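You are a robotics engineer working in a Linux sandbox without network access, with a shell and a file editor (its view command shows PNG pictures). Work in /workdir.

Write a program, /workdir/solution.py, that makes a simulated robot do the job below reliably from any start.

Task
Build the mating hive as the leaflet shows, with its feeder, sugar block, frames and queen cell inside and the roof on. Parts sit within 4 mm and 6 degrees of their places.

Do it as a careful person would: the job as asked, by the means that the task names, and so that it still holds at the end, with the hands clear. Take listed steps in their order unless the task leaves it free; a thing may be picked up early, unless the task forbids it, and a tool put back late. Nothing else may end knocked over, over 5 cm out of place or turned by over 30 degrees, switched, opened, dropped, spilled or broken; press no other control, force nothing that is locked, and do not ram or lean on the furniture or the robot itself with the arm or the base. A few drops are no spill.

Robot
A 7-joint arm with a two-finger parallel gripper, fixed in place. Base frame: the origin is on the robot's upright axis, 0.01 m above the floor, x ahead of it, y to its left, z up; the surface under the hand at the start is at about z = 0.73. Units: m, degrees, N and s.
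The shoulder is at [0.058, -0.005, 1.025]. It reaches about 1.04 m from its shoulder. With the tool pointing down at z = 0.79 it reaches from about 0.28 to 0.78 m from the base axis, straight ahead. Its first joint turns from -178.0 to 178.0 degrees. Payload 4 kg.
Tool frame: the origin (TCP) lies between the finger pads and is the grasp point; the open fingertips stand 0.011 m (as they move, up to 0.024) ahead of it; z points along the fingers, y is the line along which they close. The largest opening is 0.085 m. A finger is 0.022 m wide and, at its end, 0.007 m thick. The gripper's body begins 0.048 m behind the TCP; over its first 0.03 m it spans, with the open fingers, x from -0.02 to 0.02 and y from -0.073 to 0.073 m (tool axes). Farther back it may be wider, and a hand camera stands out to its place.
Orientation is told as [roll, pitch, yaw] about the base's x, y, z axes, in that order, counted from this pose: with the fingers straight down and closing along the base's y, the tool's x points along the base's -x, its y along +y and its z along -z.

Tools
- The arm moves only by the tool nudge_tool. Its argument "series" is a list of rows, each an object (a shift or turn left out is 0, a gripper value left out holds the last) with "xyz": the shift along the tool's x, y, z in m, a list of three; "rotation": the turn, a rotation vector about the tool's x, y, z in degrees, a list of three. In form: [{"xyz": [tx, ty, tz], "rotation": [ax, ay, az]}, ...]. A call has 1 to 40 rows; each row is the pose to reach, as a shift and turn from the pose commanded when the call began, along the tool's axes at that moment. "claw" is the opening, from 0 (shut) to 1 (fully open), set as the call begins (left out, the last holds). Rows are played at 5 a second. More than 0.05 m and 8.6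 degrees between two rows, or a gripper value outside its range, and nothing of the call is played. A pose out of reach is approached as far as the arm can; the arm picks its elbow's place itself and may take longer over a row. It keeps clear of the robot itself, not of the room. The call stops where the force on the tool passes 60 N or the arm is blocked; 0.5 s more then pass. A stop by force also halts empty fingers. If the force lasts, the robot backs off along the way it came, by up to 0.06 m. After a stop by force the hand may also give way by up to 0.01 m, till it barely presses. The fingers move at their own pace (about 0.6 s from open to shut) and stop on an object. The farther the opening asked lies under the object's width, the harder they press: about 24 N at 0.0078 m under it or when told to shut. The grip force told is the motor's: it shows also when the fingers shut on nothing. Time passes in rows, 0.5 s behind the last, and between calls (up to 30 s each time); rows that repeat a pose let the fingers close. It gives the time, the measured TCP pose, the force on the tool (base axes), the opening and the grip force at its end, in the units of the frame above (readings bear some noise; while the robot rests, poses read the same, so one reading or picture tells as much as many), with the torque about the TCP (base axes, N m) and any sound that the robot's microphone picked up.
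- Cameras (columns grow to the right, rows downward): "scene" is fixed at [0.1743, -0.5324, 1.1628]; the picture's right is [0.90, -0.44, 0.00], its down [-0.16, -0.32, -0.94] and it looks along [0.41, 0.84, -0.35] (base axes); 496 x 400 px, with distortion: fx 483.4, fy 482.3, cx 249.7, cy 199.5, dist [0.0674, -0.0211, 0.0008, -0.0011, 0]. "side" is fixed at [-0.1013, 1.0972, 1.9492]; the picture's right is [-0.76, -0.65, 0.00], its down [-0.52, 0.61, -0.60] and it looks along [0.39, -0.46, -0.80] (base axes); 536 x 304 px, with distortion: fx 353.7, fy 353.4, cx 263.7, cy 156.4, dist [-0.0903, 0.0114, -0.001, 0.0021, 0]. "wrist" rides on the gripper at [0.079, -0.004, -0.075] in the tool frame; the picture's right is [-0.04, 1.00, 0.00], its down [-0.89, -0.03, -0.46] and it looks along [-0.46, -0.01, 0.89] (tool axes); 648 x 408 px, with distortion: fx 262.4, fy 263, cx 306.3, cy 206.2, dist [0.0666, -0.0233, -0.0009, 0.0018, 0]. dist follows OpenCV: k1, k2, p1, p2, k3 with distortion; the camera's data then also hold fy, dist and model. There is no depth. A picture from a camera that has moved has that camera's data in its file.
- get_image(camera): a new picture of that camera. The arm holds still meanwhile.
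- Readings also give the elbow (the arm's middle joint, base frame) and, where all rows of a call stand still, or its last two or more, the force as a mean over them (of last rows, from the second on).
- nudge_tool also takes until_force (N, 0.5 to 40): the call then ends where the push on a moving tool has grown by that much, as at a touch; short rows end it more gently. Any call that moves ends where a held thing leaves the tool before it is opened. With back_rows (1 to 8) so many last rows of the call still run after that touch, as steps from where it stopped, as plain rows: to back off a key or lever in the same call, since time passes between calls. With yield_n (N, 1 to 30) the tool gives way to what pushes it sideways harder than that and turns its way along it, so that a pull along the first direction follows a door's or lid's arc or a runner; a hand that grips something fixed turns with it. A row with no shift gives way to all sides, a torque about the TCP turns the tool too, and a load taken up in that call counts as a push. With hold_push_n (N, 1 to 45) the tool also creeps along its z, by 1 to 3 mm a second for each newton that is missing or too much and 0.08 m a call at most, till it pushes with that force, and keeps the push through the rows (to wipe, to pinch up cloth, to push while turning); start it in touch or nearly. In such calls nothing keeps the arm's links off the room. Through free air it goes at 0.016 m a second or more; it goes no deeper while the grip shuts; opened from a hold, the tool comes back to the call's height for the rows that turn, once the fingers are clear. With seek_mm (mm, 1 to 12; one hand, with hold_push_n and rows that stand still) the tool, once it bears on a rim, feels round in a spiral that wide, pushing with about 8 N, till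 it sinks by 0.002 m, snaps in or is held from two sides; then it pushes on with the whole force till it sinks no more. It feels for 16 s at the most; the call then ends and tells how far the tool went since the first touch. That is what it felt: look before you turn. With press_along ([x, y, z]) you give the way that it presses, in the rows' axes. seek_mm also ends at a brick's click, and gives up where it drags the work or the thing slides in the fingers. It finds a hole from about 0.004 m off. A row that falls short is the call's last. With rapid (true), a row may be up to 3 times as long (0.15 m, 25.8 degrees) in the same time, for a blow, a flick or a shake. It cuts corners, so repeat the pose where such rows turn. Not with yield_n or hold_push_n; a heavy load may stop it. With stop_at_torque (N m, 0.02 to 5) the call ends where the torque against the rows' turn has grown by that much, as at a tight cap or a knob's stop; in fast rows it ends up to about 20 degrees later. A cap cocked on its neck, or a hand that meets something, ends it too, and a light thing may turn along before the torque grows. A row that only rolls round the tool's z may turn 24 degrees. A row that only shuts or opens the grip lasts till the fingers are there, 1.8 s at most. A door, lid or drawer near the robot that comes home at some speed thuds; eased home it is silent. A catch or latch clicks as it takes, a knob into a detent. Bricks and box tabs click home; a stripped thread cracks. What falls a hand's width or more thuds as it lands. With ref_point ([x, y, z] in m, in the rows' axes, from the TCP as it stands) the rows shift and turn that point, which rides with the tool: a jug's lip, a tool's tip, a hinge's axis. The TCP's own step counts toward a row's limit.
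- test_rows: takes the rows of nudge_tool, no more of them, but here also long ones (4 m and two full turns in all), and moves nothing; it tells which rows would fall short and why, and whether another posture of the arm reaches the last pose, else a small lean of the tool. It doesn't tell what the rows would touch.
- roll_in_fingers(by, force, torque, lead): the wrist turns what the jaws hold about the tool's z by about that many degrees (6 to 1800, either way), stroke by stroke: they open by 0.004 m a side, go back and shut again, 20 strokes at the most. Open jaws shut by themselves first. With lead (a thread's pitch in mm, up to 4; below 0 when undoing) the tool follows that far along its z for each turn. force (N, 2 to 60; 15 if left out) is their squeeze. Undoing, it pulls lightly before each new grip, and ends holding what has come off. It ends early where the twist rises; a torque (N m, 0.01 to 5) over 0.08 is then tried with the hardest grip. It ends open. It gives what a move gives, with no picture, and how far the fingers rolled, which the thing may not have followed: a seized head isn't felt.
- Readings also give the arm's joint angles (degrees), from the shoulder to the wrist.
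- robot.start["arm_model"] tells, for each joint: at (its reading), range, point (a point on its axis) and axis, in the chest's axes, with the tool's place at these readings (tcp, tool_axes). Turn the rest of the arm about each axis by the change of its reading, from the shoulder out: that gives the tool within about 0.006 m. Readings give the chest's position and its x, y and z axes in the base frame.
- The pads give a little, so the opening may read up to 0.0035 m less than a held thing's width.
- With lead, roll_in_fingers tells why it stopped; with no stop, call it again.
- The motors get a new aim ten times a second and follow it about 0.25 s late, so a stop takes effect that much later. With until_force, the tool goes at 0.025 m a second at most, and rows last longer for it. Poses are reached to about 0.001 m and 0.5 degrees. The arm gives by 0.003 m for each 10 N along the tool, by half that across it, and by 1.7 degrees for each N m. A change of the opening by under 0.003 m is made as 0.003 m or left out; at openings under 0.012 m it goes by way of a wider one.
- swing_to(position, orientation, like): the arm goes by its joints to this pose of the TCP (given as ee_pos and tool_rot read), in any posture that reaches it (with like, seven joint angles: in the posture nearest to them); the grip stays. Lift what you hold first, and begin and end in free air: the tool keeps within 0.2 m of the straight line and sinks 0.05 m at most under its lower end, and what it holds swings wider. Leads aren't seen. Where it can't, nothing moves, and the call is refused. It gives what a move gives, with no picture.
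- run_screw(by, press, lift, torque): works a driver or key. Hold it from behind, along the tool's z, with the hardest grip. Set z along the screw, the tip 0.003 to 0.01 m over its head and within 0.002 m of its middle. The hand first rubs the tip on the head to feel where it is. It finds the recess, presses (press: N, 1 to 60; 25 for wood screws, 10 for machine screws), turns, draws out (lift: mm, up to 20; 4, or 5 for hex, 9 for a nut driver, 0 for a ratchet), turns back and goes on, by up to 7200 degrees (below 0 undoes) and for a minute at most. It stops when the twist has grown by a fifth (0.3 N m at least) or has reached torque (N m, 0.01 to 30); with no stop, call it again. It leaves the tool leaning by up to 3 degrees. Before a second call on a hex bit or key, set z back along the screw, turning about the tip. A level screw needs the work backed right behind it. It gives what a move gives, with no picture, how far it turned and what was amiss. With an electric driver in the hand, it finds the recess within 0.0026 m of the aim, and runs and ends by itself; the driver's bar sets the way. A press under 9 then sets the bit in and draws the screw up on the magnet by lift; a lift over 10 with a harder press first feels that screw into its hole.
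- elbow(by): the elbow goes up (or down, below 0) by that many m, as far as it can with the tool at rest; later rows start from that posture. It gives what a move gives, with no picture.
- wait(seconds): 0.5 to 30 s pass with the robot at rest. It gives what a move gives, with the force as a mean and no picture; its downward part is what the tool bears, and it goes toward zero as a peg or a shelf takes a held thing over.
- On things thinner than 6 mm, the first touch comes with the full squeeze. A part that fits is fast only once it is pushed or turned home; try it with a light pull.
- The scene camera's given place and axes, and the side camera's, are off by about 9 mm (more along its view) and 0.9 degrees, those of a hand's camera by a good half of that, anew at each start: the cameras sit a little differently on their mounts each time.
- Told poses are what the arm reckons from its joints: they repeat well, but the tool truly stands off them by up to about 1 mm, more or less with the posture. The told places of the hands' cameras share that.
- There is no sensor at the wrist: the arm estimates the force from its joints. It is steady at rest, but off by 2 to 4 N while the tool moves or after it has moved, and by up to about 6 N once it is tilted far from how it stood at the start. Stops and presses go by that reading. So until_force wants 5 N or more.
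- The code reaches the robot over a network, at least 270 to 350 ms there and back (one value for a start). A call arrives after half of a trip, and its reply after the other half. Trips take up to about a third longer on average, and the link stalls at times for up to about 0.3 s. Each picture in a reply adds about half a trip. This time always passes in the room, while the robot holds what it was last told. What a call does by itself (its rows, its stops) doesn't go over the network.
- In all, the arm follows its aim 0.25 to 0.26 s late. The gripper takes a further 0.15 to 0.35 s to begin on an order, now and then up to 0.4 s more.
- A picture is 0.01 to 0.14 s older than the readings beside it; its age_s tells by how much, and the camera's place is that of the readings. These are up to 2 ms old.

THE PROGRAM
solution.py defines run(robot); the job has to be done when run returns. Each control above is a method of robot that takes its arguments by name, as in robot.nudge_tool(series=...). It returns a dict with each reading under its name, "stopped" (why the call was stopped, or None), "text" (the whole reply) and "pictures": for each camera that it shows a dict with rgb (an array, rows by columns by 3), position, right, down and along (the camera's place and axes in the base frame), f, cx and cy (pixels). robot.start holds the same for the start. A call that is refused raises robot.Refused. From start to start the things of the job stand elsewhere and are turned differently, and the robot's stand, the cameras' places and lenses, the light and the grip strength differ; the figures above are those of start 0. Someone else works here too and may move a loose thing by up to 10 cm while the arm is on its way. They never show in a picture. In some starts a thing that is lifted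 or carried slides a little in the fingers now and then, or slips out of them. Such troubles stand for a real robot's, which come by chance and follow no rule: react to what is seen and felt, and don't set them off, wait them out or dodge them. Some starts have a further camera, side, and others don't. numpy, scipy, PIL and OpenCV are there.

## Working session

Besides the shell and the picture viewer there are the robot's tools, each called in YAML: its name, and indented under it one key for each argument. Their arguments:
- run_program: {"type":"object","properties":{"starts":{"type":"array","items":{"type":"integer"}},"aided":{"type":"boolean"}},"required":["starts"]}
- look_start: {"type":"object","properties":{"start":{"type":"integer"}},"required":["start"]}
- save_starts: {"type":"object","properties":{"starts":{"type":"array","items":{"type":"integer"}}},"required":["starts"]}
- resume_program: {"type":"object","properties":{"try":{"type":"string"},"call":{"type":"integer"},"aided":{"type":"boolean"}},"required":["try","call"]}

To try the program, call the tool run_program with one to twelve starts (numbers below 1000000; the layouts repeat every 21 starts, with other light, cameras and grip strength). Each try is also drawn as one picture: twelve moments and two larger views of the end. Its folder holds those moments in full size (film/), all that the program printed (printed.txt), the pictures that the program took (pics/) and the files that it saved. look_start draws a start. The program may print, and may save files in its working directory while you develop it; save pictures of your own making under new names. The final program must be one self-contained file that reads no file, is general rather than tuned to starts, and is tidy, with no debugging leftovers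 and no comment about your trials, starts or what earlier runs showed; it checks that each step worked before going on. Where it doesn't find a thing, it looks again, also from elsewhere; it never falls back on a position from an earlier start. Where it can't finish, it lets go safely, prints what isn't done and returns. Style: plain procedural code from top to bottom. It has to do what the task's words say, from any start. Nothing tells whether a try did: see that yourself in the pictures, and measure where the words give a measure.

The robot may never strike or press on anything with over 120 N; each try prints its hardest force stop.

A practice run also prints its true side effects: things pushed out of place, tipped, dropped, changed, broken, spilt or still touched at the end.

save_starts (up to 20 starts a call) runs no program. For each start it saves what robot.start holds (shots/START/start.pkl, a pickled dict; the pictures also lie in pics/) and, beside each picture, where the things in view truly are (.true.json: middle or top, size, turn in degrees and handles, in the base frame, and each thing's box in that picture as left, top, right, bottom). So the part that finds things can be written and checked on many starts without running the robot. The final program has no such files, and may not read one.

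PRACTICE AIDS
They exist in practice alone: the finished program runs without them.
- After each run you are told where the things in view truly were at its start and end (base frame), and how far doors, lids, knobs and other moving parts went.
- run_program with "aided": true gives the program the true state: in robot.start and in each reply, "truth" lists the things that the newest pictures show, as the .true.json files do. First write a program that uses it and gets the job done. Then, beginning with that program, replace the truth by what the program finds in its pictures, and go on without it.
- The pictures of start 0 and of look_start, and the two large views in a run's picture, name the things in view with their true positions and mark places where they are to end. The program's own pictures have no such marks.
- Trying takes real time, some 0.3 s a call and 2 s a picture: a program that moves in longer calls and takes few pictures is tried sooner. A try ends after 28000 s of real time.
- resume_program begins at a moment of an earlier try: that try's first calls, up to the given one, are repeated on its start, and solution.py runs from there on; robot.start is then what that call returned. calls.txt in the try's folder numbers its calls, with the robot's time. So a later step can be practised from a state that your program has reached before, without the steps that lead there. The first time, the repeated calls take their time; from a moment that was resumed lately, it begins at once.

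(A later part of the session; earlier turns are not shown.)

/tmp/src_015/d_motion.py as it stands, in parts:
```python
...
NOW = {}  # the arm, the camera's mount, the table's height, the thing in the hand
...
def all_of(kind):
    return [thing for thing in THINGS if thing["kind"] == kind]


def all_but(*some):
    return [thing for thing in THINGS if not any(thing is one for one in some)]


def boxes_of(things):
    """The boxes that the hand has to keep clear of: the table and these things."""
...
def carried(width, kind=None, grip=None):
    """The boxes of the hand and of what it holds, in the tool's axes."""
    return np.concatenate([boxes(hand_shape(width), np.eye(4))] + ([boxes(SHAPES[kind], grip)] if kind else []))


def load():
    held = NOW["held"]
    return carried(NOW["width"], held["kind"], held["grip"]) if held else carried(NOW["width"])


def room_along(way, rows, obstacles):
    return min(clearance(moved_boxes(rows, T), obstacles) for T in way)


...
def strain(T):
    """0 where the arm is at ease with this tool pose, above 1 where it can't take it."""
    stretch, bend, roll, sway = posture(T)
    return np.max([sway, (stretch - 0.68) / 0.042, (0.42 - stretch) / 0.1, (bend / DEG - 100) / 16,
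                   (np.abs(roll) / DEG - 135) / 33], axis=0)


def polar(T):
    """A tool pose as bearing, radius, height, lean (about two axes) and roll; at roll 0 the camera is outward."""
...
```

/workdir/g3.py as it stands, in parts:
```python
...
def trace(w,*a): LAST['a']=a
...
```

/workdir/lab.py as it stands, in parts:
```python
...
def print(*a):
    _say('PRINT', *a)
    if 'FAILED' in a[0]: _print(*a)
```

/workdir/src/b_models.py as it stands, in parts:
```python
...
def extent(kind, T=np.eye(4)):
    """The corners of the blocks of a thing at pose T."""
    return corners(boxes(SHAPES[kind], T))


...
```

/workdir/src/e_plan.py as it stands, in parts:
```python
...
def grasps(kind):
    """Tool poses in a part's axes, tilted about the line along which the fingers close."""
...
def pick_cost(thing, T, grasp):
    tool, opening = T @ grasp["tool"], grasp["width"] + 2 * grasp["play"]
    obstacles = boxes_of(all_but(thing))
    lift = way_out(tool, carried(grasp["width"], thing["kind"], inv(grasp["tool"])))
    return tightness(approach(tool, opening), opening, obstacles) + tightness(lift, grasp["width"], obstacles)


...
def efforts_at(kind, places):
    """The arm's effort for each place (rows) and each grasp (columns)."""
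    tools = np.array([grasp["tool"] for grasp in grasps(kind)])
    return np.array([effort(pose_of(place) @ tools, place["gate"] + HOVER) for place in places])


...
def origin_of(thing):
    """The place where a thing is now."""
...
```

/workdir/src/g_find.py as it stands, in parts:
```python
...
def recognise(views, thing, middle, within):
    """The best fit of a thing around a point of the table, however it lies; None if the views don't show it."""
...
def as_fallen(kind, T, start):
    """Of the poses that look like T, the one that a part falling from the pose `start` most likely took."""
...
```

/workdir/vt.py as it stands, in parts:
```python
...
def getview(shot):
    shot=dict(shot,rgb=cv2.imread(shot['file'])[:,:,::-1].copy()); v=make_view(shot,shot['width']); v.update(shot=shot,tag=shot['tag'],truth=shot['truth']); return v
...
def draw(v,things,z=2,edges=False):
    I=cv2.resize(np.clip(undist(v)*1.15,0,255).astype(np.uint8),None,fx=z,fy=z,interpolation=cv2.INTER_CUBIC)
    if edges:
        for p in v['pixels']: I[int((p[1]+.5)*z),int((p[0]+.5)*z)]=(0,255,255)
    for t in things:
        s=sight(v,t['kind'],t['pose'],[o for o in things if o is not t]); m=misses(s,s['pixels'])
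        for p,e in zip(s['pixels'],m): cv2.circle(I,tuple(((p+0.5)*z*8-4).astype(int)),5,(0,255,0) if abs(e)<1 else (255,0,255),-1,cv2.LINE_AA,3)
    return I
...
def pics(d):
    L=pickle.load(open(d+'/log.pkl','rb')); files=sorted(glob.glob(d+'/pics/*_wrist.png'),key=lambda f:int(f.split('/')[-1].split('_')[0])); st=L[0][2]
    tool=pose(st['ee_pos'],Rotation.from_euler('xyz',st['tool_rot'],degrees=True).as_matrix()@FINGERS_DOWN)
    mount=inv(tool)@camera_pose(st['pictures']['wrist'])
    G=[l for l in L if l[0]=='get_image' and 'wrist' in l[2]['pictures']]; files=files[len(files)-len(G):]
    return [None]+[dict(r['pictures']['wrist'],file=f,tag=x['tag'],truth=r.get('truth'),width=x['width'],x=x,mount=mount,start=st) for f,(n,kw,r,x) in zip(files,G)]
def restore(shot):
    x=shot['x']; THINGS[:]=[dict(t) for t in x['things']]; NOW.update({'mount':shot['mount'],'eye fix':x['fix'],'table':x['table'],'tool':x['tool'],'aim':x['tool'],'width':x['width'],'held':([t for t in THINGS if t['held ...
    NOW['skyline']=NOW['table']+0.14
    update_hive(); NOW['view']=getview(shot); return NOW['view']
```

```bash
cd /workdir && cat src/d_motion* src/a_geom*
```

```text
# ---------------------------------------------------------------- what is known

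NOW = {}  # the arm, the camera's mount, the table's height, the thing in the hand
THINGS = []  # each with its kind and pose; "seat" in the floor's axes once built in, "grip" in the tool's while held


class Trouble(Exception):
    """A step didn't work out."""


def all_of(kind):
    return [thing for thing in THINGS if thing["kind"] == kind]


def all_but(*some):
    return [thing for thing in THINGS if not any(thing is one for one in some)]


def boxes_of(things):
    """The boxes that the hand has to keep clear of: the table and these things."""
    rows = [boxes([slab(3000, 3000, -50, 0)], pose(UP * NOW["table"]))]
    for thing in things:
        rows.append(boxes(SHAPES[thing["kind"]], thing["pose"]))
        if thing["kind"] == "leaflet":
            rows[-1][:, 3:6] += 0.012
    return np.concatenate(rows)


def moved_boxes(rows, T):
    return np.c_[put(T, rows[:, :3]), rows[:, 3:6], (rows[:, 6:].reshape(-1, 3) @ T[:3, :3].T).reshape(-1, 9)]


def carried(width, kind=None, grip=None):
    """The boxes of the hand and of what it holds, in the tool's axes."""
    return np.concatenate([boxes(hand_shape(width), np.eye(4))] + ([boxes(SHAPES[kind], grip)] if kind else []))


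def load():
    held = NOW["held"]
    return carried(NOW["width"], held["kind"], held["grip"]) if held else carried(NOW["width"])


def room_along(way, rows, obstacles):
    return min(clearance(moved_boxes(rows, T), obstacles) for T in way)


# ---------------------------------------------------------------- ways of the arm

SHOULDER = np.array([0.06, 0.0, 1.025])
UPPER_ARM, FOREARM, HAND = 0.4208, 0.3143, 0.3095
FULL_OPENING = 0.085
HEADROOM = 0.025


def posture(T):
    """With the elbow up: the distance from shoulder to wrist, the wrist's bend and roll, and the elbow's sway."""
    fingers = T[..., :3, 2]
    reach = T[..., :3, 3] - HAND * fingers - SHOULDER
    stretch, ahead, aside = size(reach), unit(reach), unit(np.cross(UP, reach))
    level = np.clip((stretch ** 2 + FOREARM ** 2 - UPPER_ARM ** 2) / (2 * stretch * FOREARM), -1, 1)[..., None]
    forearm = ahead * level + np.cross(aside, ahead) * np.sqrt(1 - level ** 2)
    under = np.cross(aside, forearm)
    straight = np.maximum(0.3 - dot(fingers, under), 0)
    hinge = np.cross(forearm, fingers + straight[..., None] * under)
    return (stretch, np.arccos(np.clip(dot(forearm, fingers), -1, 1)),
            np.arctan2(dot(hinge, T[..., :3, 0]), -dot(hinge, T[..., :3, 1])),
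            straight * (0.5 + 2 * np.abs(dot(fingers, aside))))


def strain(T):
    """0 where the arm is at ease with this tool pose, above 1 where it can't take it."""
    stretch, bend, roll, sway = posture(T)
    return np.max([sway, (stretch - 0.68) / 0.042, (0.42 - stretch) / 0.1, (bend / DEG - 100) / 16,
                   (np.abs(roll) / DEG - 135) / 33], axis=0)


def polar(T):
    """A tool pose as bearing, radius, height, lean (about two axes) and roll; at roll 0 the camera is outward."""
    out = T[:2, 3] - SHOULDER[:2]
    bearing = np.arctan2(out[1], out[0])
    axes = spin([0, 0, -bearing]) @ T[:3, :3]
    lean = unit(np.cross(axes[:, 2], UP)) * np.arccos(np.clip(-axes[2, 2], -1, 1))
    roll = yaw_of(spin(-lean) @ axes @ FINGERS_DOWN) % (2 * np.pi) - np.pi
    return np.r_[bearing, size(out), T[2, 3], lean[:2], roll]


def from_polar(bearing, radius, height, sway=0.0, lean=0.0, roll=0.0):
    return pose([SHOULDER[0] + radius * np.cos(bearing), SHOULDER[1] + radius * np.sin(bearing), height],
                spin([0, 0, bearing]) @ spin([sway, lean, 0]) @ spin([0, 0, roll + np.pi]) @ FINGERS_DOWN)


def eased(T):
    """T, leaning in or out about the TCP by as little as the arm needs to take it."""
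    if strain(T) < 0.95:
        return T
    angles, across = np.arange(-50, 51), unit(np.cross(UP, T[:3, 3] - SHOULDER))
    options = np.tile(T, (len(angles), 1, 1))
    options[:, :3, :3] = Rotation.from_rotvec(np.outer(angles * DEG, across)).as_matrix() @ T[:3, :3]
    return options[np.argmin(np.abs(angles) + 1000 * np.maximum(strain(options) - 0.95, 0))]


def depth_under(T, rows):
    """How far the lowest of these boxes hangs below the height at which things are carried."""
    return NOW["skyline"] + HEADROOM - put(T, corners(rows))[:, 2].min()


def way_out(T, rows, along=UP):
    """The way from T in a straight line to the height at which things are carried."""
    way = [T]
    while (depth := depth_under(way[-1], rows)) > MM:
        way.append(eased(shifted(T, way[-1][:3, 3] - T[:3, 3] + along * min(depth / along[2], 0.02))))
    return way


def way_across(A, B, rows):
    """A way round the robot from A to B, above the things on the table; None if there is none."""
    first, last, obstacles = polar(A), polar(B), boxes_of(all_but(NOW["held"]))
    height, ends = max(first[2], last[2]), [(first, posture(A)[2]), (last, posture(B)[2])]
    for end, wrist_roll in ends:
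        end[5] += 2 * np.pi * round((wrist_roll - end[5]) / (2 * np.pi))
    detours = [[]] + [[np.r_[end[0], radius, height + rise, 0, 0, wrist_roll] for end, wrist_roll in ends]
                      for radius, rise in ((0.52, 0.0), (0.45, 0.1))]
    least = min(0.015, room_along([A, B], rows, obstacles) - 3 * MM)
    for detour in detours:
        stops, way = [first] + detour + [last], []
        for a, b in zip(stops, stops[1:]):
            count = 1 + int(np.max(np.abs(b - a) / [4 * DEG, 0.03, 0.03, 6 * DEG, 6 * DEG, 8 * DEG]))
            way += [from_polar(*between) for between in np.linspace(a, b, count + 1)[1:]]
        way = [eased(raised(T, max(depth_under(T, rows), 0))) for T in way[:-1]] + [B]
        steady = np.abs(np.diff(posture(np.array([A] + way))[2])).max() < 1
        if steady and strain(np.array(way[:-1] or way)).max() < 1.1 and room_along(way, rows, obstacles) > least:
            return way
    return None


# ---------------------------------------------------------------- moving the arm

def note(reply):
    axes = Rotation.from_euler("xyz", reply["tool_rot"], degrees=True).as_matrix() @ FINGERS_DOWN
    NOW.update(tool=pose(reply["ee_pos"], axes), width=reply["gripper_width"], joints=reply["joint angles"],
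               force=np.array(reply["wrist_force"]), stopped=reply["stopped"] or "")
    if NOW["held"]:
        NOW["held"]["pose"] = NOW["tool"] @ NOW["held"]["grip"]
    tops = [extent(t["kind"], t["pose"])[:, 2].max() for t in all_but(NOW["held"], *all_of("leaflet"))]
    NOW["skyline"] = max(tops + [NOW["table"] + 0.13])


def play(robot, poses, **options):
    """One call of the arm through these tool poses; keeps track of the pose that is commanded."""
    start = NOW["aim"]
    steps = [inv(start) @ T for T in poses]
    reply = robot.nudge_tool(series=[dict(xyz=T[:3, 3].tolist(), rotation=(turn_of(T) / DEG).tolist())
                                     for T in steps], **options)
    note(reply)
    arrived = not NOW["stopped"] and "out of reach" not in reply["text"]
    NOW["aim"] = poses[-1] if arrived and "hold_push_n" not in options else NOW["tool"]
    if row := re.search(r"row (\d+).*row's line", NOW["stopped"]):
        A, B = ([start] + list(poses))[int(row[1]) - 1:][:2]
        way = gap(A, B)
        NOW["aim"] = shifted(A, unit(way[:3]) * dot(gap(A, NOW["tool"])[:3], unit(way[:3])))
    return arrived


def glide(robot, poses, pace=0.03, turn=6.0, **options):
    """Go through these tool poses, by `pace` metres and `turn` degrees a row at most; False if stopped."""
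    poses = [NOW["aim"]] + list(poses)
    legs = [gap(A, B) for A, B in zip(poses, poses[1:])]
    marks = np.r_[0, np.cumsum([max(size(g[:3]) / pace, size(g[3:]) / DEG / turn, 1e-6) for g in legs])]
    calls = int(marks[-1] // 37) + 1
    for call in range(calls):
        length = marks[-1] / calls
        speeds = np.ones(int(np.ceil(length)))
        if pace > 0.005 and length > 2:
            speeds = np.r_[0.4, speeds[1:], 0.6, 0.25]
        rows = []
        for mark in length * (call + np.cumsum(speeds) / speeds.sum()):
            k = min(np.searchsorted(marks, mark), len(legs)) - 1
            rows.append(nudged(poses[k], legs[k] * (mark - marks[k]) / (marks[k + 1] - marks[k])))
        if not play(robot, rows, **options):
            return False
    return True


def set_opening(robot, width):
    play(robot, [NOW["aim"]], claw=float(np.clip(width / FULL_OPENING, 0, 1)))


def move(robot, poses, **options):
    """Go through these tool poses in free air, where the pose that is measured tells the one commanded."""
    if not glide(robot, poses, **options):
        raise Trouble(NOW["stopped"] or "the arm fell short")
    miss = gap(NOW["aim"], NOW["tool"])
    NOW["aim"] = nudged(NOW["aim"], miss if size(miss[:3]) > 0.002 or size(miss[3:]) > DEG else miss / 5)


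def feel(robot, poses, pace=0.004, force=8):
    """Go through these tool poses slowly; False if the hand met something."""
    return glide(robot, poses, pace, 2.0, until_force=force)


def rise(robot):
    """Go straight up to the height at which things are carried."""
    way = way_out(NOW["aim"], load())
    if len(way) > 1:
        move(robot, way[1:], pace=0.012, turn=3.0)


def travel(robot, T):
    """Go to a tool pose above the things on the table."""
    rise(robot)
    way = way_across(NOW["aim"], T, load())
    if way is None:
        raise Trouble("no free way")
    move(robot, way, pace=0.035, turn=7.5)
    if abs(NOW["joints"][2]) > 30:
        note(robot.elbow(by=0.15))


def unwind(robot, T):
    """Take the plain posture, with the elbow up, at the tool pose T."""
    bearing, *_, roll = polar(T)
    turn = Rotation.from_matrix(T[:3, :3] @ FINGERS_DOWN).as_euler("xyz", degrees=True)
    note(robot.swing_to(position=T[:3, 3].tolist(), orientation=turn.tolist(),
                        like=[bearing / DEG, 20, 0, 85, 0, 70, -roll / DEG]))
    NOW["aim"] = NOW["tool"] if NOW["stopped"] else T
import functools
import itertools
import re

import cv2
import numpy as np
from scipy.spatial import ConvexHull, cKDTree
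from scipy.spatial.transform import Rotation

MM = 0.001
DEG = np.pi / 180
UP = np.array([0.0, 0.0, 1.0])
FINGERS_DOWN = np.diag([-1.0, 1.0, -1.0])


# ---------------------------------------------------------------- poses (4 x 4 matrices)

def pose(position=(0, 0, 0), axes=np.eye(3)):
    T = np.eye(4)
    T[:3, :3], T[:3, 3] = axes, position
    return T


def spin(vector):
    return cv2.Rodrigues(np.array(vector, float))[0]


def turn_of(axes):
    return Rotation.from_matrix(axes[:3, :3]).as_rotvec()


def upright(position, yaw=0.0):
    return pose(position, spin([0, 0, yaw]))


def yaw_of(T):
    return np.arctan2(T[1, 0] - T[0, 1], T[0, 0] + T[1, 1])


def inv(T):
    return pose(-T[:3, :3].T @ T[:3, 3], T[:3, :3].T)


def put(T, points):
    return points @ T[:3, :3].T + T[:3, 3]


def shifted(T, by):
    return pose(T[:3, 3] + by, T[:3, :3])


def raised(T, by):
    return shifted(T, UP * by)


def nudged(T, step):
    """T shifted by step[:3] and turned about its own origin by step[3:], in its parent's axes."""
    return pose(T[:3, 3] + step[:3], spin(step[3:]) @ T[:3, :3])


def gap(A, B):
    """The step that nudges A onto B."""
    return np.r_[B[:3, 3] - A[:3, 3], turn_of(B[:3, :3] @ A[:3, :3].T)]


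def size(v):
    return np.linalg.norm(v, axis=-1)


def unit(v):
    return v / np.maximum(size(v), 1e-12)[..., None]


def dot(a, b):
    return np.sum(a * b, -1)


def grid(*axes):
    return np.stack(np.meshgrid(*axes, indexing="ij"), -1).reshape(-1, len(axes))
```

```bash
cd /workdir && cat src/b_models* && ls runs | tr '\n' ' ' && grep -l SLIDE runs/*/trace.txt runs/*/*/trace.txt 2>/dev/null; cat sm.sh; cat p3.py | head -50
```

```text
# ---------------------------------------------------------------- the shapes of the things (mm)

def block(x0, x1, y0, y1, z0, z1, colour=None, corner=0.0, rim=None, hole=False):
    """A box whose upright edges are rounded by `corner` and whose level edges by `rim`."""
    low, high = np.sort(np.array([[x0, y0, z0], [x1, y1, z1]]) * MM, axis=0)
    return dict(middle=(low + high) / 2, half=(high - low) / 2, colour=colour, hole=hole,
                corner=corner * MM, rim=(corner if rim is None else rim) * MM)


def slab(x, y, z0, z1, *rest, **more):
    return block(-x, x, -y, y, z0, z1, *rest, **more)


def disc(radius, z0, z1, colour=None, rim=0.0, x=0.0, hole=False):
    return block(x - radius, x + radius, -radius, radius, z0, z1, colour, radius, rim, hole)


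NOTCHES = [(-74.8, 9.7), (-38.8, 9.7), (-2.9, 9.7), (28.0, 6.7)]
TEETH = [-95.25] + [x + side * half for x, half in NOTCHES for side in (-1, 1)] + [95.25]
POST = [(110, 115.9, 44, 71, 122), (88.8, 110, 65.1, 71, 122),
        (95.8, 110, 50.9, 65.1, 116), (88.8, 99.7, 44, 54.8, 116)]
RAILS = [(100, 7.4), (60, 3.3), (20, 7.4), (-20, 5.9), (-60, 7.4), (-100, 5.9)]
SHAPES = {
    "floor": [block(-149.5, 118, -73, 73, 0, 16, "brown", 1.7),
              block(-148, -117.5, -40, 40, 16, 16.2, "blue"),
              block(46.6, 51.5, -36, 36, 16, 22.4, "wood")]
             + [block(a * x0, a * x1, b * y0, b * y1, 16, z, "wood", 0.3)
                for x0, x1, y0, y1, z in POST for a in (1, -1) for b in (1, -1)],
    "stand": [slab(122.3, 125, 0, 8, "brown", 1.0)]
             + [block(x + s * g, x + s * (g + 6.5), -93.5, -6.5, 8, 29.5, "brown")
                for x, g in RAILS for s in (1, -1)]
             + [block(-70, 70, y + s * 5.9, y + s * 12.4, 8, 29.5, "brown")
                for y in (60, 105) for s in (1, -1)],
    "leaflet": [block(-210, 210, -148.5, 0, -3, 0, "white"), block(-210, 210, 0, 148.5, -3, 0)],
    "plug block": [slab(42, 22, 0, 34, "wood")],
    "feeder": [slab(23.6, 42.6, 0, 58, "orange", 5.1, 2.3),
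               slab(20.7, 39.7, 3, 58, "orange", 2.0, 0.0, hole=True)],
    "sugar block": [slab(18.5, 36, 0, 72, "white", 4.5)],
    "end wall": [slab(4.6, 50.3, 0, 100, "white", 0.9)],
    "entrance wall": [slab(4.6, 50.3, 0, 100, "blue", 0.9)],
    "side wall": [slab(95.25, 4.7, 0, 90, "green", 1.3)]
                 + [block(x0, x1, -4.7, 4.7, 90, 100, "green", 1.3)
                    for x0, x1 in zip(TEETH[::2], TEETH[1::2])],
    "frame": [slab(9.1, 64.5, 77.9, 87.6, "wood", 1.1), slab(3, 47.8, 0, 77.9)]
             + [block(-6.3, 6.3, s * 47.8, s * 53.5, 0, 77.9, "wood") for s in (1, -1)],
    "excluder": [slab(6.2, 64.5, 77.9, 87.6, "red", 1.1), slab(2.2, 53.3, 0, 77.9, "red")],
    "cover": [slab(109.1, 64.1, 0, 6, "wood", 0.45), slab(25.1, 7.8, 6, 22, "wood", 2.5),
              disc(7.2, 0, 6, "wood", x=-57.2, hole=True), disc(13.1, 0, 6, "wood", x=71.8, hole=True)],
    "bung": [disc(16.9, 5.6, 20, "brick", 0.8), disc(12, 0, 5.6)],
    "queen cell": [disc(10.5, 27.5, 42, "yellow", 0.8), disc(6.2, 19, 27.5, "yellow"), disc(4.5, 0, 19)],
    "roof": [slab(124.2, 79.4, 0, 41, "grey", 2.1), slab(39.3, 10, 41, 65, "wood", 3)],
}
SLOTS = {"side wall": [(0, 60), (0, 105)], "end wall": [(-100, -50), (-20, -50)], "excluder": [(60, -50)],
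         "entrance wall": [(-100, -50), (-20, -50)], "frame": [(-60, -50), (20, -50), (100, -50)]}
ROUND = ("bung", "queen cell")
ONE_WAY = ("floor", "hive", "stand", "full stand", "leaflet", "side wall", "cover")
TOPPLED = {"side wall": [(90, 0), (-90, 0)]}  # turns about x and y, degrees
TOPPLED |= dict.fromkeys(("feeder", "sugar block"), [(0, 90), (90, 0), (180, 0), (0, -90), (-90, 0)])
TOPPLED |= dict.fromkeys(ROUND, [(0, 90), (180, 0)])
TOPPLED |= dict.fromkeys(("end wall", "entrance wall", "frame", "excluder"), [(0, 90)])


def set_at(kind, position, **changes):
    """The blocks of a thing that stands at this position in the axes of another."""
    return [dict(b, middle=b["middle"] + position, **changes) for b in SHAPES[kind]]


def slots_for(kind):
    return [np.array([x, y, 8]) * MM for x, y in SLOTS.get(kind, [])]


SHAPES["full stand"] = (
    SHAPES["stand"] + [b for slot in slots_for("end wall") for b in set_at("end wall", slot, colour=None)]
    + [b for kind in ("frame", "excluder", "side wall") for slot in slots_for(kind) for b in set_at(kind, slot)])


def fingertip(width):
    """How far the fingertips stand ahead of the TCP at this opening."""
    return np.sqrt(0.0575 ** 2 - (width / 2 - 0.0057) ** 2) - 0.033


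def hand_shape(width):
    """The hand in the tool's axes; the last three blocks are the wrist and the camera."""
    h, t = width / 2 / MM, fingertip(width) / MM
    finger = [(11, h, h + 7.5, t - 16, t), (11, h, h + 12, t - 38, t - 16),
              (14, h + 1, h + 18, t - 46, t - 32), (19.5, h + 1, h + 31, t - 58, t - 42),
              (19.5, 6, max(h + 31, 64), -96, t - 58)]
    return ([block(-x, x, s * y0, s * y1, z0, z1) for x, y0, y1, z0, z1 in finger for s in (1, -1)]
            + [slab(20, 45, -100, -62), slab(38, 38, -150, -85), block(-60, -35, -20, 20, -128, -82),
               block(-46, 90, -48, 48, -320, -145), block(35, 70, -10, 10, -135, -95),
               block(65, 112, -27, 27, -120, -72)])


def solid(shape):
    return [b for b in shape if not b["hole"]]


def boxes(shape, T):
    """The blocks of a shape at pose T, one to a row: middle, half size and axes."""
    rows = np.array([np.r_[b["middle"], b["half"], T[:3, :3].T.ravel()] for b in solid(shape)])
    rows[:, :3] = put(T, rows[:, :3])
    return rows


def corners(rows):
    signs = grid(*[[-1, 1]] * 3)
    return (rows[:, None, :3] + (signs * rows[:, None, 3:6]) @ rows[:, 6:].reshape(-1, 3, 3)).reshape(-1, 3)


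def extent(kind, T=np.eye(4)):
    """The corners of the blocks of a thing at pose T."""
    return corners(boxes(SHAPES[kind], T))


def middle_of(kind, T=np.eye(4)):
    return put(T, (extent(kind).min(0) + extent(kind).max(0)) / 2)


def grounded(kind, T, z=0.0):
    """T, raised or lowered until the thing's lowest corner is at height z."""
    return raised(T, z - extent(kind, T)[:, 2].min())


def rests(kind):
    """The ways that a thing can lie on a level surface, upright first."""
    turns = [(60 if kind == "leaflet" else 0, 0)] + TOPPLED.get(kind, [])
    return [grounded(kind, pose(axes=spin([x * DEG, y * DEG, 0]))) for x, y in turns]


def clearance(first, second, enough=0.02):
    """The least distance between two sets of boxes (by separating axes), up to `enough`."""
    spans = [dot(np.abs(r[:, 6:].reshape(-1, 3, 3)).swapaxes(1, 2), r[:, None, 3:6]) for r in (first, second)]
    apart = np.abs(first[:, None, :3] - second[:, :3]) - spans[0][:, None] - spans[1]
    i, j = np.nonzero(apart.max(-1) < enough)
    if not len(i):
        return enough
    a, b = first[i, 6:].reshape(-1, 3, 3), second[j, 6:].reshape(-1, 3, 3)
    axes = np.concatenate([a, b, unit(np.cross(a[:, :, None], b[:, None])).reshape(-1, 9, 3)], 1)
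    room = (np.abs(dot(axes, (first[i, :3] - second[j, :3])[:, None]))
            - dot(np.abs(axes @ a.swapaxes(1, 2)), first[i, None, 3:6])
            - dot(np.abs(axes @ b.swapaxes(1, 2)), second[j, None, 3:6]))
    return min(enough, np.where(size(axes) > 0.5, room, -1).max(1).min())
004_start6 005_start8 007_start8 008_start14 009_start0 009_start1 009_start10 009_start11 009_start13 009_start2 009_start3 009_start4 009_start5 009_start6 009_start7 009_start9 010_start0 010_start16 010_start2 010_start3 011_start5 012_start11 012_start5 012_start7 012_start9 013_start42 013_start43 013_start45 013_start46 014_start44 014_start47 014_start48 014_start49 014_start50 014_start51 014_start52 014_start53 014_start54 015_start55 015_start56 015_start57 015_start58 015_start59 015_start60 015_start61 015_start62 015_start63 015_start64 015_start65 015_start66 016_start67 016_start68 016_start69 016_start70 016_start71 016_start72 016_start73 016_start74 runs/012_start11/trace.txt
runs/012_start7/trace.txt
runs/014_start50/trace.txt
runs/014_start53/trace.txt
runs/016_start67/trace.txt
runs/016_start69/trace.txt
runs/016_start71/trace.txt
runs/016_start73/trace.txt
runs/016_start74/trace.txt
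#!/bin/sh
# short account of the steps that needed more than one go
for d in "$@"; do echo "$d:"; awk '/PLAN/{k=substr($4,3,3); s=s " <" k ($0~/PARK/?"P":"") ($0~/SLIDE/?"S":"") ">"; n++} /lowered/{s=s " " $5 ($6=="STOP"?"!":""); n++} /SLID /{s=s " s"} /PRINT/{s=s " T"; n++} /SOUGHT/{s=s " SK"} /neighbour/{s=s " NB"; n++} /PLACED/{if(n>3) print "  " $1, s; s=""; n=0} END{if(n>1) print "  END", s}' $d/trace.txt | cut -c1-260; done
import sys; A=sys.argv[1:]; __name__='x'
exec(open('p1.py').read())
rng=np.random.default_rng(int(A[0]))
for st in map(int,A[1:]):
  out=[]
  for n,kind,r in ((0,'feeder',1),(0,'feeder',3),(1,'sugar block',1)):
    fl=world(st); t=all_of(kind)[0]; t0=time.time()
    if n: f=all_of('feeder')[0]; P=hive_places(STEPS[0])[0]; f['seat']=P['seat']; f['pose']=pose_of(P)
    for _ in range(300):
        T=upright(t['pose'][:3,3]+np.r_[rng.normal(size=2)*0.04,0],rng.uniform(0,6.28))@rests(kind)[r]
        if clearance(boxes(SHAPES[kind],T),boxes_of(all_but(t))[1:])>0.003: break
    t['pose']=T; s=kind[:4]+str(r)
    for k in range(6):
        m=move_for(STEPS[n],True)
        if not m: s+=' XXX'; break
        t['pose']=pose_of(m['place']); s+=' %.0f'%m['cost']
        if not m['parking']: break
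    out.append(s+' (%.0fs)'%(time.time()-t0))
  print(st,' | '.join(out),flush=True)
```

View /workdir/start0/pics/000_scene.png

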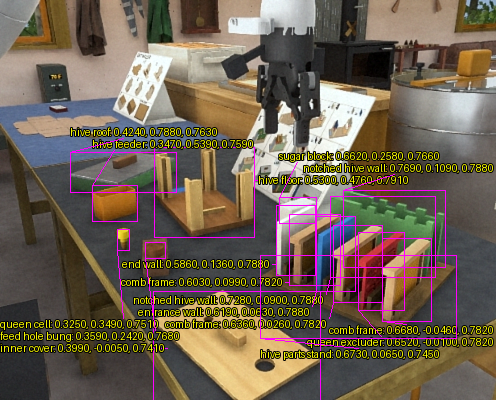

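```bash
cd /workdir && ls runs/014_start50; cat > hs.py <<'E'
import pickle,sys,numpy as np
for d in sys.argv[1:]:
    try: L=pickle.load(open(d+'/log.pkl','rb'))
    except Exception as e: continue
    out=[];last=None
    for n,kw,r,x in L:
        for t in r.get('truth') or []:
            if t['name']=='hive floor':
                p=np.r_[np.array(t['centre'][:2])*1e3,t['yaw']]
                if last is None: first=last=p
                if np.abs(p-last).max()>8: out.append('%d:%s'%(r.get('t',0),(p-first).round().astype(int))); last=p
    if out: print(d,first.round(),*out, [l.split()[1] for l in open(d+'/trace.txt') if 'SLIDE' in l])
E
python hs.py runs/012* runs/013* runs/014* runs/015*; cat p1.py; cat lb.py; cat lab.py
```

```text
calls.txt
film
film.png
log.pkl
pics
printed.txt
solution.py
trace.txt
runs/012_start11 [ 770.   56. -177.] 233:[ -3  -5 326] ['212.9']
runs/012_start7 [ 709.  -97. -105.] 277:[-47  14 -51] ['244.7']
runs/014_start50 [ 561.  195. -163.] 105:[ 59 -24   0] ['305.4']
runs/014_start53 [ 770.   56. -177.] 324:[-19   6  35] 481:[-86 -54  19] ['301.4', '450.5']
exec(open('vt.py').read())
LEAF={}
for d in glob.glob('runs/0*_start*'):
    try: L=pickle.load(open(d+'/log.pkl','rb'))
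    except Exception: continue
    if isinstance(L[0],tuple): LEAF.setdefault(int(d.split('start')[1])%21,[]).extend(t for l in L for t in l[2].get('truth') or [] if t['name'] in('leaflet','hive parts stand','plug block'))
def world(st):
    T=truethings([tl.truth(st)]); THINGS[:]=T+[t for t in truethings([LEAF.get(st%21)]) if t['kind'] not in [o['kind'] for o in T]][:3]; fl=all_of('floor')[0]; NOW.update(table=fl['pose'][2,3],held=None)
    for t in all_of('leaflet'): t['pose']=t['pose']@pose([0,-0.0965+0.074,0.1328],spin([60.1*DEG,0,0]))
    P=np.concatenate([corners(boxes(SHAPES[t['kind']][:1],t['pose'])) for t in THINGS if t['kind']!='leaflet']); NOW['table edges']=ConvexHull(P[:,:2]).equations
    return fl
def dry(st,fl):
    out=[]
    SS=steps_in_order()
    for n,step in enumerate(SS):
        kind=step[0]; s=kind[:4]
        if not all_of(kind): continue
        for k in range(4):
            m=next_move(SS[n:])
            if not m: s+=' XXX'; t=[t for t in all_of(kind) if 'seat' not in t][0]; P=hive_places(step)[0]; break
            t=m['thing']; P=m['place']; G=m['grasp']['tool']; s+=' %.0f/%.0f%s'%(m['cost'],np.degrees(np.arccos(-G[2,2])),'*' if m['grasp']['width']!=GRIPS[kind][0]['width'] else '')
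            if 'way' in m: s+=' PSLIDE by %s %s'%(t['kind'],(gap(m['way'][0],m['way'][-1])*K6)[[0,1,5]].round()); relocate(fl,m['way'][-1]); continue
            t['pose']=pose_of(P)
            if not m.get('parking'): break
            s+=' P'+(P['base'] or {'kind':'t'})['kind'][0]
        t['seat']=P['seat']; t['pose']=pose_of(P); out.append(s)
    return out
if __name__=='__main__':
  for st in map(int,sys.argv[1:] or range(21)):
    t0=time.time(); fl=world(st); print(st,'L' if all_of('leaflet') else '-',' | '.join(o for o in dry(st,fl) if 'X' in o or 'P' in o or '*' in o or int(o.split()[1].split('/')[0])>6),'%.0fs'%(time.time()-t0))
import sys,re
for d in sys.argv[1:]:
    out=[]; s=None
    for l in open(d+'/trace.txt'):
        w=l.split()
        if len(w)<3: continue
        if 'LAB DROP' in l or 'left the tool' in l and 'PRINT' in l:
            if not s: s=[d[-2:],w[0],w[3]]
            s.append('DROP')
        elif s is None: continue
        elif 'SOUGHT' in l:
            m=re.search(r'SOUGHT (\S+).* (\d\.\d\d)/.* tilt (\d+).*true (.*) pic (\d+)',l); tr=[(sum(float(x)**2 for x in a.split(','))**.5,b) for a,b in re.findall(r'array\(\[(.*?)\]\), (\d+)',m[4])]
            s.append('S(%s %s t%s%s p%s)'%(m[1][:3],m[2],m[3],'/%s e%.0f'%min(tr)[::-1] if tr else '',m[5]))
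        elif w[2]=='PLAN': s.append('<none>' if 'None' in l else '<%s w%s t%s%s>'%(*re.search(r'cost (\S+)\.\d width (\d+)\.\d tilt (\d+)',l).groups(),' P'*('PARK' in l)+' SL'*('SLIDE' in l)))
        elif 'PLACED' in l or 'FAILED' in l:
            r=[]
            for x in s:
                if not r or x!=r[-1]: r.append(x)
            print('ok ' if 'PLACED' in l else 'BAD',' '.join(r)[:330]); s=None
        elif w[2]=='PRINT': s.append('"'+' '.join(l.split(': ',1)[1].replace('the ','').split(';')[0].split()[:4])+'"')


# practice only: opens the fingers in mid-air to exercise the recovery
_LAB = dict(left=None, done=set())
_play, _do_step = play, do_step
_KINDS = ('feeder', 'sugar block', 'side wall', 'cover', 'bung', 'queen cell', 'roof')
def play(robot, poses, **options):
    held = NOW['held']
    if 'rng' not in _LAB: _LAB['rng'] = np.random.default_rng(int(abs(robot.start['pictures']['wrist']['cx']) * 1000))
    if held and not options and held['kind'] in _KINDS and held['kind'] not in _LAB['done'] and (held['kind'] != 'side wall' or any('seat' in t for t in all_of('side wall'))):
        if _LAB['left'] is None: _LAB['left'] = _LAB['rng'].uniform(*((0.17, 0.36) if held['kind'] in ('side wall', 'cover', 'roof') else (0.06, 0.28)))
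        P = np.array([NOW['aim']] + list(poses))[:, :3, 3]; d = np.cumsum(size(np.diff(P, axis=0)))
        if d[-1] > _LAB['left']:
            k = int(np.searchsorted(d, _LAB['left'])); _LAB['left'] = None; _LAB['done'].add(held['kind']); w = held['width']
            if k > 1: _play(robot, poses[:k - 1])
            NOW['held'] = None
            _play(robot, poses[max(k - 1, 0):k + 2], claw=min(1, (w + 0.012) / FULL_OPENING))
            _play(robot, [NOW['aim']], claw=max(0, (w - SQUEEZE) / FULL_OPENING))
            NOW['held'] = held; held['pose'] = NOW['tool'] @ held['grip']; NOW['stopped'] = 'LAB DROP'
            return False
        _LAB['left'] -= d[-1]
    return _play(robot, poses, **options)
def do_step(robot, steps):
    kind = steps[0][0]
    if kind not in _KINDS or (kind in GUIDES and not any('seat' in t for t in all_of(GUIDES[kind]))): return
    try: _do_step(robot, steps)
    except Trouble as e: print('LAB FAILED', e)
def print(*a):
    _say('PRINT', *a)
    if 'FAILED' in a[0]: _print(*a)
```

```bash
cd /workdir && cat vt.py | head -60; python lb.py runs/016_start6[79] runs/016_start7[23] | grep -i -E "BAD" | cut -c1-250; grep -n "!!" runs/016_start72/trace.txt | grep -v thud | cut -c1-220 | head
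```

```text
import os; os.environ['OMP_NUM_THREADS']='1'; os.environ['OPENBLAS_NUM_THREADS']='1'
import glob, pickle, sys, time, tl
for _f in sorted(glob.glob('/workdir/src/*.py')): exec(compile(open(_f).read(),_f,'exec'))
np.set_printoptions(precision=2,suppress=True,linewidth=170)
KIND={'hive floor':'floor','notched hive wall':'side wall','entrance wall':'entrance wall','end wall':'end wall','comb frame':'frame','queen excluder':'excluder','hive feeder':'feeder','sugar block':'sugar block','inner cover':'cover','queen cell':'queen cell','feed hole bung':'bung','hive roof':'roof','plug block':'plug block','hive parts stand':'stand','leaflet':'leaflet'}
def loadrun(d,build=True):
    L=pickle.load(open(d+'/log.pkl','rb')); files=sorted(glob.glob(d+'/pics/*_wrist.png')); st=L[0][2]; V=[]
    tool=pose(st['ee_pos'],Rotation.from_euler('xyz',st['tool_rot'],degrees=True).as_matrix()@FINGERS_DOWN)
    NOW['mount']=inv(tool)@camera_pose(st['pictures']['wrist']); NOW['eye fix']=np.eye(4)
    G=[l for l in L if l[0]=='get_image' and 'wrist' in l[2]['pictures']]; files=files[len(files)-len(G):]
    for f,(n,kw,r,x) in zip(files,G):
        shot=dict(r['pictures']['wrist'],file=f,tag=x['tag'],truth=r.get('truth'),width=x['width']); V.append(getview(shot) if build else shot)
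    return L,V
def getview(shot):
    shot=dict(shot,rgb=cv2.imread(shot['file'])[:,:,::-1].copy()); v=make_view(shot,shot['width']); v.update(shot=shot,tag=shot['tag'],truth=shot['truth']); return v
def truethings(lists):
    T={}
    for l in lists:
        for t in l or []:
            if t['name'] in KIND:
                k=KIND[t['name']]; P=upright(np.r_[t['centre'][:2],t['foot_top_z'][0]],t['yaw']*DEG)
                if k=='floor': P=P@pose([0.016,0,0])
                T[k,round(t['centre'][0],2),round(t['centre'][1],2)]=dict(kind=k,pose=P,t=t)
    return list(T.values())
def undist(v):
    s=v['shot']; return cv2.undistort(s['rgb'],v['lens'],np.array(s['dist'],float))[:,:,::-1]
def draw(v,things,z=2,edges=False):
    I=cv2.resize(np.clip(undist(v)*1.15,0,255).astype(np.uint8),None,fx=z,fy=z,interpolation=cv2.INTER_CUBIC)
    if edges:
        for p in v['pixels']: I[int((p[1]+.5)*z),int((p[0]+.5)*z)]=(0,255,255)
    for t in things:
        s=sight(v,t['kind'],t['pose'],[o for o in things if o is not t]); m=misses(s,s['pixels'])
        for p,e in zip(s['pixels'],m): cv2.circle(I,tuple(((p+0.5)*z*8-4).astype(int)),5,(0,255,0) if abs(e)<1 else (255,0,255),-1,cv2.LINE_AA,3)
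    return I
K6=np.array([1e3,1e3,1e3,57.3,57.3,57.3])
def pics(d):
    L=pickle.load(open(d+'/log.pkl','rb')); files=sorted(glob.glob(d+'/pics/*_wrist.png'),key=lambda f:int(f.split('/')[-1].split('_')[0])); st=L[0][2]
    tool=pose(st['ee_pos'],Rotation.from_euler('xyz',st['tool_rot'],degrees=True).as_matrix()@FINGERS_DOWN)
    mount=inv(tool)@camera_pose(st['pictures']['wrist'])
    G=[l for l in L if l[0]=='get_image' and 'wrist' in l[2]['pictures']]; files=files[len(files)-len(G):]
    return [None]+[dict(r['pictures']['wrist'],file=f,tag=x['tag'],truth=r.get('truth'),width=x['width'],x=x,mount=mount,start=st) for f,(n,kw,r,x) in zip(files,G)]
def restore(shot):
    x=shot['x']; THINGS[:]=[dict(t) for t in x['things']]; NOW.update({'mount':shot['mount'],'eye fix':x['fix'],'table':x['table'],'tool':x['tool'],'aim':x['tool'],'width':x['width'],'held':([t for t in THINGS if t['held']]+[None])[0]})
    NOW['skyline']=NOW['table']+0.14
    update_hive(); NOW['view']=getview(shot); return NOW['view']
BAD 67 220 side DROP S(sid 0.66 t90/80 e9 p71) <none> S(sid 0.67 t99/80 e1 p74) <none>
BAD 67 313 bung: DROP S(bun 0.74 t7/92 e2190 p99) <0 w50 t0 SL> S(sid 0.88 t80/80 e1 p105) "something had been moved" <0 w50 t0 SL> <14 w33 t40> S(bun 0.52 t90/92 e2224 p114) "something had been moved" <none> S(bun 0.75 t92/92 e2086 p117) <0 w50 t0 S
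BAD 69 203 side DROP S(sid 0.89 t115/115 e1 p68) <none> S(sid 0.95 t115/115 e1 p71) <none>
BAD 69 296 bung: DROP S(bun 0.49 t180/180 e0 p92) <none> S(bun 0.57 t180/180 e1 p95) <none>
BAD 72 41 feeder: DROP S(fee 0.98 t90/90 e1 p16) <none> S(fee 0.95 t90/90 e1 p24) <none>
BAD 72 112 side DROP S(sid 0.89 t85/85 e2 p39) <none> S(sid 0.90 t85/85 e1 p42) <none>
BAD 73 36 feeder: DROP "feeder isn't to be" S(fee 0.54 t95/0 e758 p117) <92 w58 t90 P> "feeder isn't to be"
BAD 73 397 side DROP S(sid 0.86 t77/77 e1 p165) <none> S(sid 0.90 t78/77 e1 p168) <none>
BAD 73 558 queen DROP S(que 0.66 t79/77 e4 p210) <none> S(que 0.55 t89/77 e217 p213) <none>
242: 438 1125.4 !! nudge_tool stopped in row 1: the force on the tool passed its limit at 60 N (the readings are from after the stop); the commanded pose is now the measured one []
```

```bash
cd /workdir && sed -n 232,248p runs/016_start72/trace.txt | cut -c1-200; sed -n 432,441p runs/016_start72/calls.txt | cut -c1-200
cat > p4.py <<'E'
exec(open('vt.py').read())
trace=lambda *a:None
def setup(d,pic,kind):
    P=pics(d); restore(P[pic]); th=[t for t in all_of(kind) if 'seat' not in t]; th=([t for t in th if 'lost' in t] or th)[0]
    T0=P[12]['x']['things']; NOW['table edges']=ConvexHull(np.concatenate([extent(t['kind'],t['pose']) for t in T0 if t['kind']!='leaflet'])[:,:2]).equations
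    views=[getview(P[k]) for k in (pic-2,pic-1,pic)]; th['lost']=True
    r=recognise(views,th,np.r_[th['pose'][:2,3],NOW['table']],0.22); th['pose']=as_fallen(kind,r['pose'],th['pose']); del th['lost']
    return th,views
if __name__=='__main__':
    th,views=setup(sys.argv[1],int(sys.argv[2]),sys.argv[3]); print(th['pose'],polar(th['pose'])[:2])
    E=efforts_at(th['kind'],[origin_of(th)])[0]
    for g,e in zip(grasps(th['kind']),E):
        T=th['pose']@g['tool']
        if T[2,2]<-0.3 and g['cost']==14: 
            op=g['width']+2*g['play']; ob=boxes_of(all_but(th)); h=carried(op)
            print('tilt %.0f'%np.degrees(np.arccos(-T[2,2])),'eff %.1f'%e,'strain %.1f'%strain(T),'x %.1f y %.1f'%(T[2,0],T[2,1]),'room %.1f %.1f'%(room_along([T],h[:4],ob)*1e3,room_along([T],h[4:],ob)*1e3),pick_cost(th,th['pose'],g) if e<9 else '')
    cv2.imwrite('v/%s.png'%sys.argv[1][-2:],draw(views[0],[th],1))
E
for a in "67 74" "69 71" "72 42" "73 168"; do set -- $a; python p4.py runs/016_start$1 $2 "side wall" | tail -n +4; done; python -c "
import cv2,numpy as np
I=[cv2.imread('v/%d.png'%k) for k in (67,69,72,73)]; cv2.imwrite('v/a.png',np.vstack([np.hstack(I[:2]),np.hstack(I[2:])]))"
```

```text
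 424 1101.1   confirm floor 0.86/212/0.96 [ 0.5 -1.0  0.1 -0.4 -0.0 -0.1] pic 135
 427 1106.5   grip 199 0.72 0.73 0.78  pic 136
 427 1106.5   track floor 0.00/0/1.00 [ 0.0  0.0  0.0 -0.0 -0.0 -0.0] pic 136
 427 1106.5  aim [ 0.3 -0.0 -0.1  0.0 -0.0  0.1] arm [-0.1 -0.0 -0.3  0.0  0.2 -0.0] F [ 1.1 -1.9 -3.1]
 435 1119.7   grip 199 0.77 0.77 0.80  pic 137
 435 1119.7   track floor 0.00/0/1.00 [ 0.0  0.0  0.0 -0.0 -0.0 -0.0] pic 137
 435 1119.7  lowered, left 7.9 free [ 0.4 -0.6  7.2 -0.1  0.2 -0.0] arm [ 0.8 -0.5 -0.6 -0.3  0.2 -0.1] F [ 1.1  0.3 -3.5]
 437 1122.6   grip 199 0.78 0.79 0.82  pic 138
 437 1122.6   track floor 0.00/0/1.00 [ 0.0  0.0  0.0 -0.0 -0.0 -0.0] pic 138
 437 1122.6  lowered, left 1.6 free [-0.3  0.2  0.6  0.3  0.3 -0.1] arm [-0.0 -0.1  2.6  0.2  0.2 -0.1] F [ 0.0 -0.7  2.3]
 438 1125.4 !! nudge_tool stopped in row 1: the force on the tool passed its limit at 60 N (the readings are from after the stop); the commanded pose is now the measured one []
 444 1136.7   examine floor 0.11/45/0.03 [-0.1 -5.9 -0.1 -0.0  0.0 -1.6] pic 140
 444 1136.7   examine roof 0.17/401/0.85 [ 0.9  3.5  0.4 -0.1  0.1  2.1] 0.32/395/0.82 [ 1.4  6.4  1.8  0.6 -4.8  4.4] pic 140
 450 1149.2  guesses roof 0.68L 0.68L 0.21 0.21
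 450 1149.2 SOUGHT roof 0.70/573/0.97 [ 9.0 -3.3  1.1 -0.8  0.7  8.1] tilt 2 L true [(array([-0.6,  0.9,  0.0]), 0)] pic 143
 450 1149.2 PLAN ('roof', 0, 0, 108.4) cost 1.6 width 79.0 tilt 5  q [20.9 32.1 -3.8 78.0 34.1 66.6 41.3]
 453 1155.7   confirm roof 0.97/265/1.00 [-0.5  0.4 -0.3  0.9  0.6  0.5] pic 144
432 1116.7 s nudge_tool
433 1118.3 s nudge_tool
434 1119.7 s nudge_tool
435 1120.1 s get_image
436 1122.6 s nudge_tool
437 1122.9 s get_image
438 1125.4 s nudge_tool
439 1127.4 s nudge_tool
440 1130.3 s nudge_tool
441 1130.6 s get_image
 [ 0.    0.    0.    1.  ]] [0.3  0.64]
tilt 49 eff inf strain 7.0 x 0.8 y 0.0 room -8.4 -73.0 
tilt 59 eff inf strain 7.9 x 0.9 y 0.0 room -12.9 -41.1 
tilt 69 eff inf strain 8.6 x 0.9 y 0.0 room -16.5 -33.8 
tilt 49 eff inf strain 7.0 x -0.8 y -0.0 room -8.4 -44.0 
tilt 59 eff inf strain 7.9 x -0.9 y -0.0 room -12.9 -37.3 
tilt 69 eff inf strain 8.6 x -0.9 y -0.0 room -16.5 -51.5 
tilt 9 eff inf strain 2.6 x 0.2 y 0.0 room -7.3 -17.5 
tilt 9 eff inf strain 2.6 x -0.2 y -0.0 room -7.3 -24.5 
 [ 0.    0.    0.    1.  ]] [1.21 0.65]
tilt 65 eff inf strain 7.6 x 0.9 y 0.0 room 2.2 -70.3 
tilt 65 eff inf strain 7.6 x -0.9 y -0.0 room 2.2 -64.9 
tilt 25 eff inf strain 4.0 x 0.4 y 0.0 room -3.3 -8.5 
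tilt 25 eff inf strain 4.0 x -0.4 y -0.0 room -3.3 -37.9 
 [ 0.    0.    0.    1.  ]] [0.36 0.64]
tilt 35 eff inf strain 1.4 x 0.6 y -0.0 room 5.2 -23.1 
tilt 45 eff inf strain 2.0 x 0.7 y -0.0 room 4.1 -34.3 
tilt 55 eff inf strain 2.5 x 0.8 y -0.0 room 3.1 -42.5 
tilt 35 eff inf strain 1.4 x -0.6 y 0.0 room 5.2 -23.1 
tilt 45 eff inf strain 2.0 x -0.7 y 0.0 room 4.1 -34.3 
tilt 55 eff inf strain 2.5 x -0.8 y 0.0 room 3.1 -42.5 
tilt 5 eff 0.0 strain 0.0 x -0.1 y -0.0 room 3.5 -9.0 inf
tilt 5 eff 0.0 strain 0.0 x 0.1 y 0.0 room 3.5 -9.0 inf
 [ 0.    0.    0.    1.  ]] [0.17 0.64]
tilt 28 eff 0.0 strain 0.0 x 0.5 y -0.0 room -2.6 -25.6 inf
tilt 38 eff 0.0 strain 0.0 x 0.6 y -0.0 room -2.6 -25.6 inf
tilt 48 eff 0.0 strain 0.0 x 0.7 y -0.0 room -2.6 -17.3 inf
tilt 28 eff 0.0 strain 0.0 x -0.5 y 0.0 room -2.6 -25.6 inf
tilt 38 eff 0.0 strain 0.0 x -0.6 y 0.0 room -2.6 -25.6 inf
tilt 48 eff 0.0 strain 0.0 x -0.7 y 0.0 room -2.6 -17.3 inf
tilt 12 eff 0.0 strain 0.0 x -0.2 y -0.0 room -2.4 -3.5 inf
tilt 12 eff 0.0 strain 0.0 x 0.2 y 0.0 room -2.4 -1.8 inf
```

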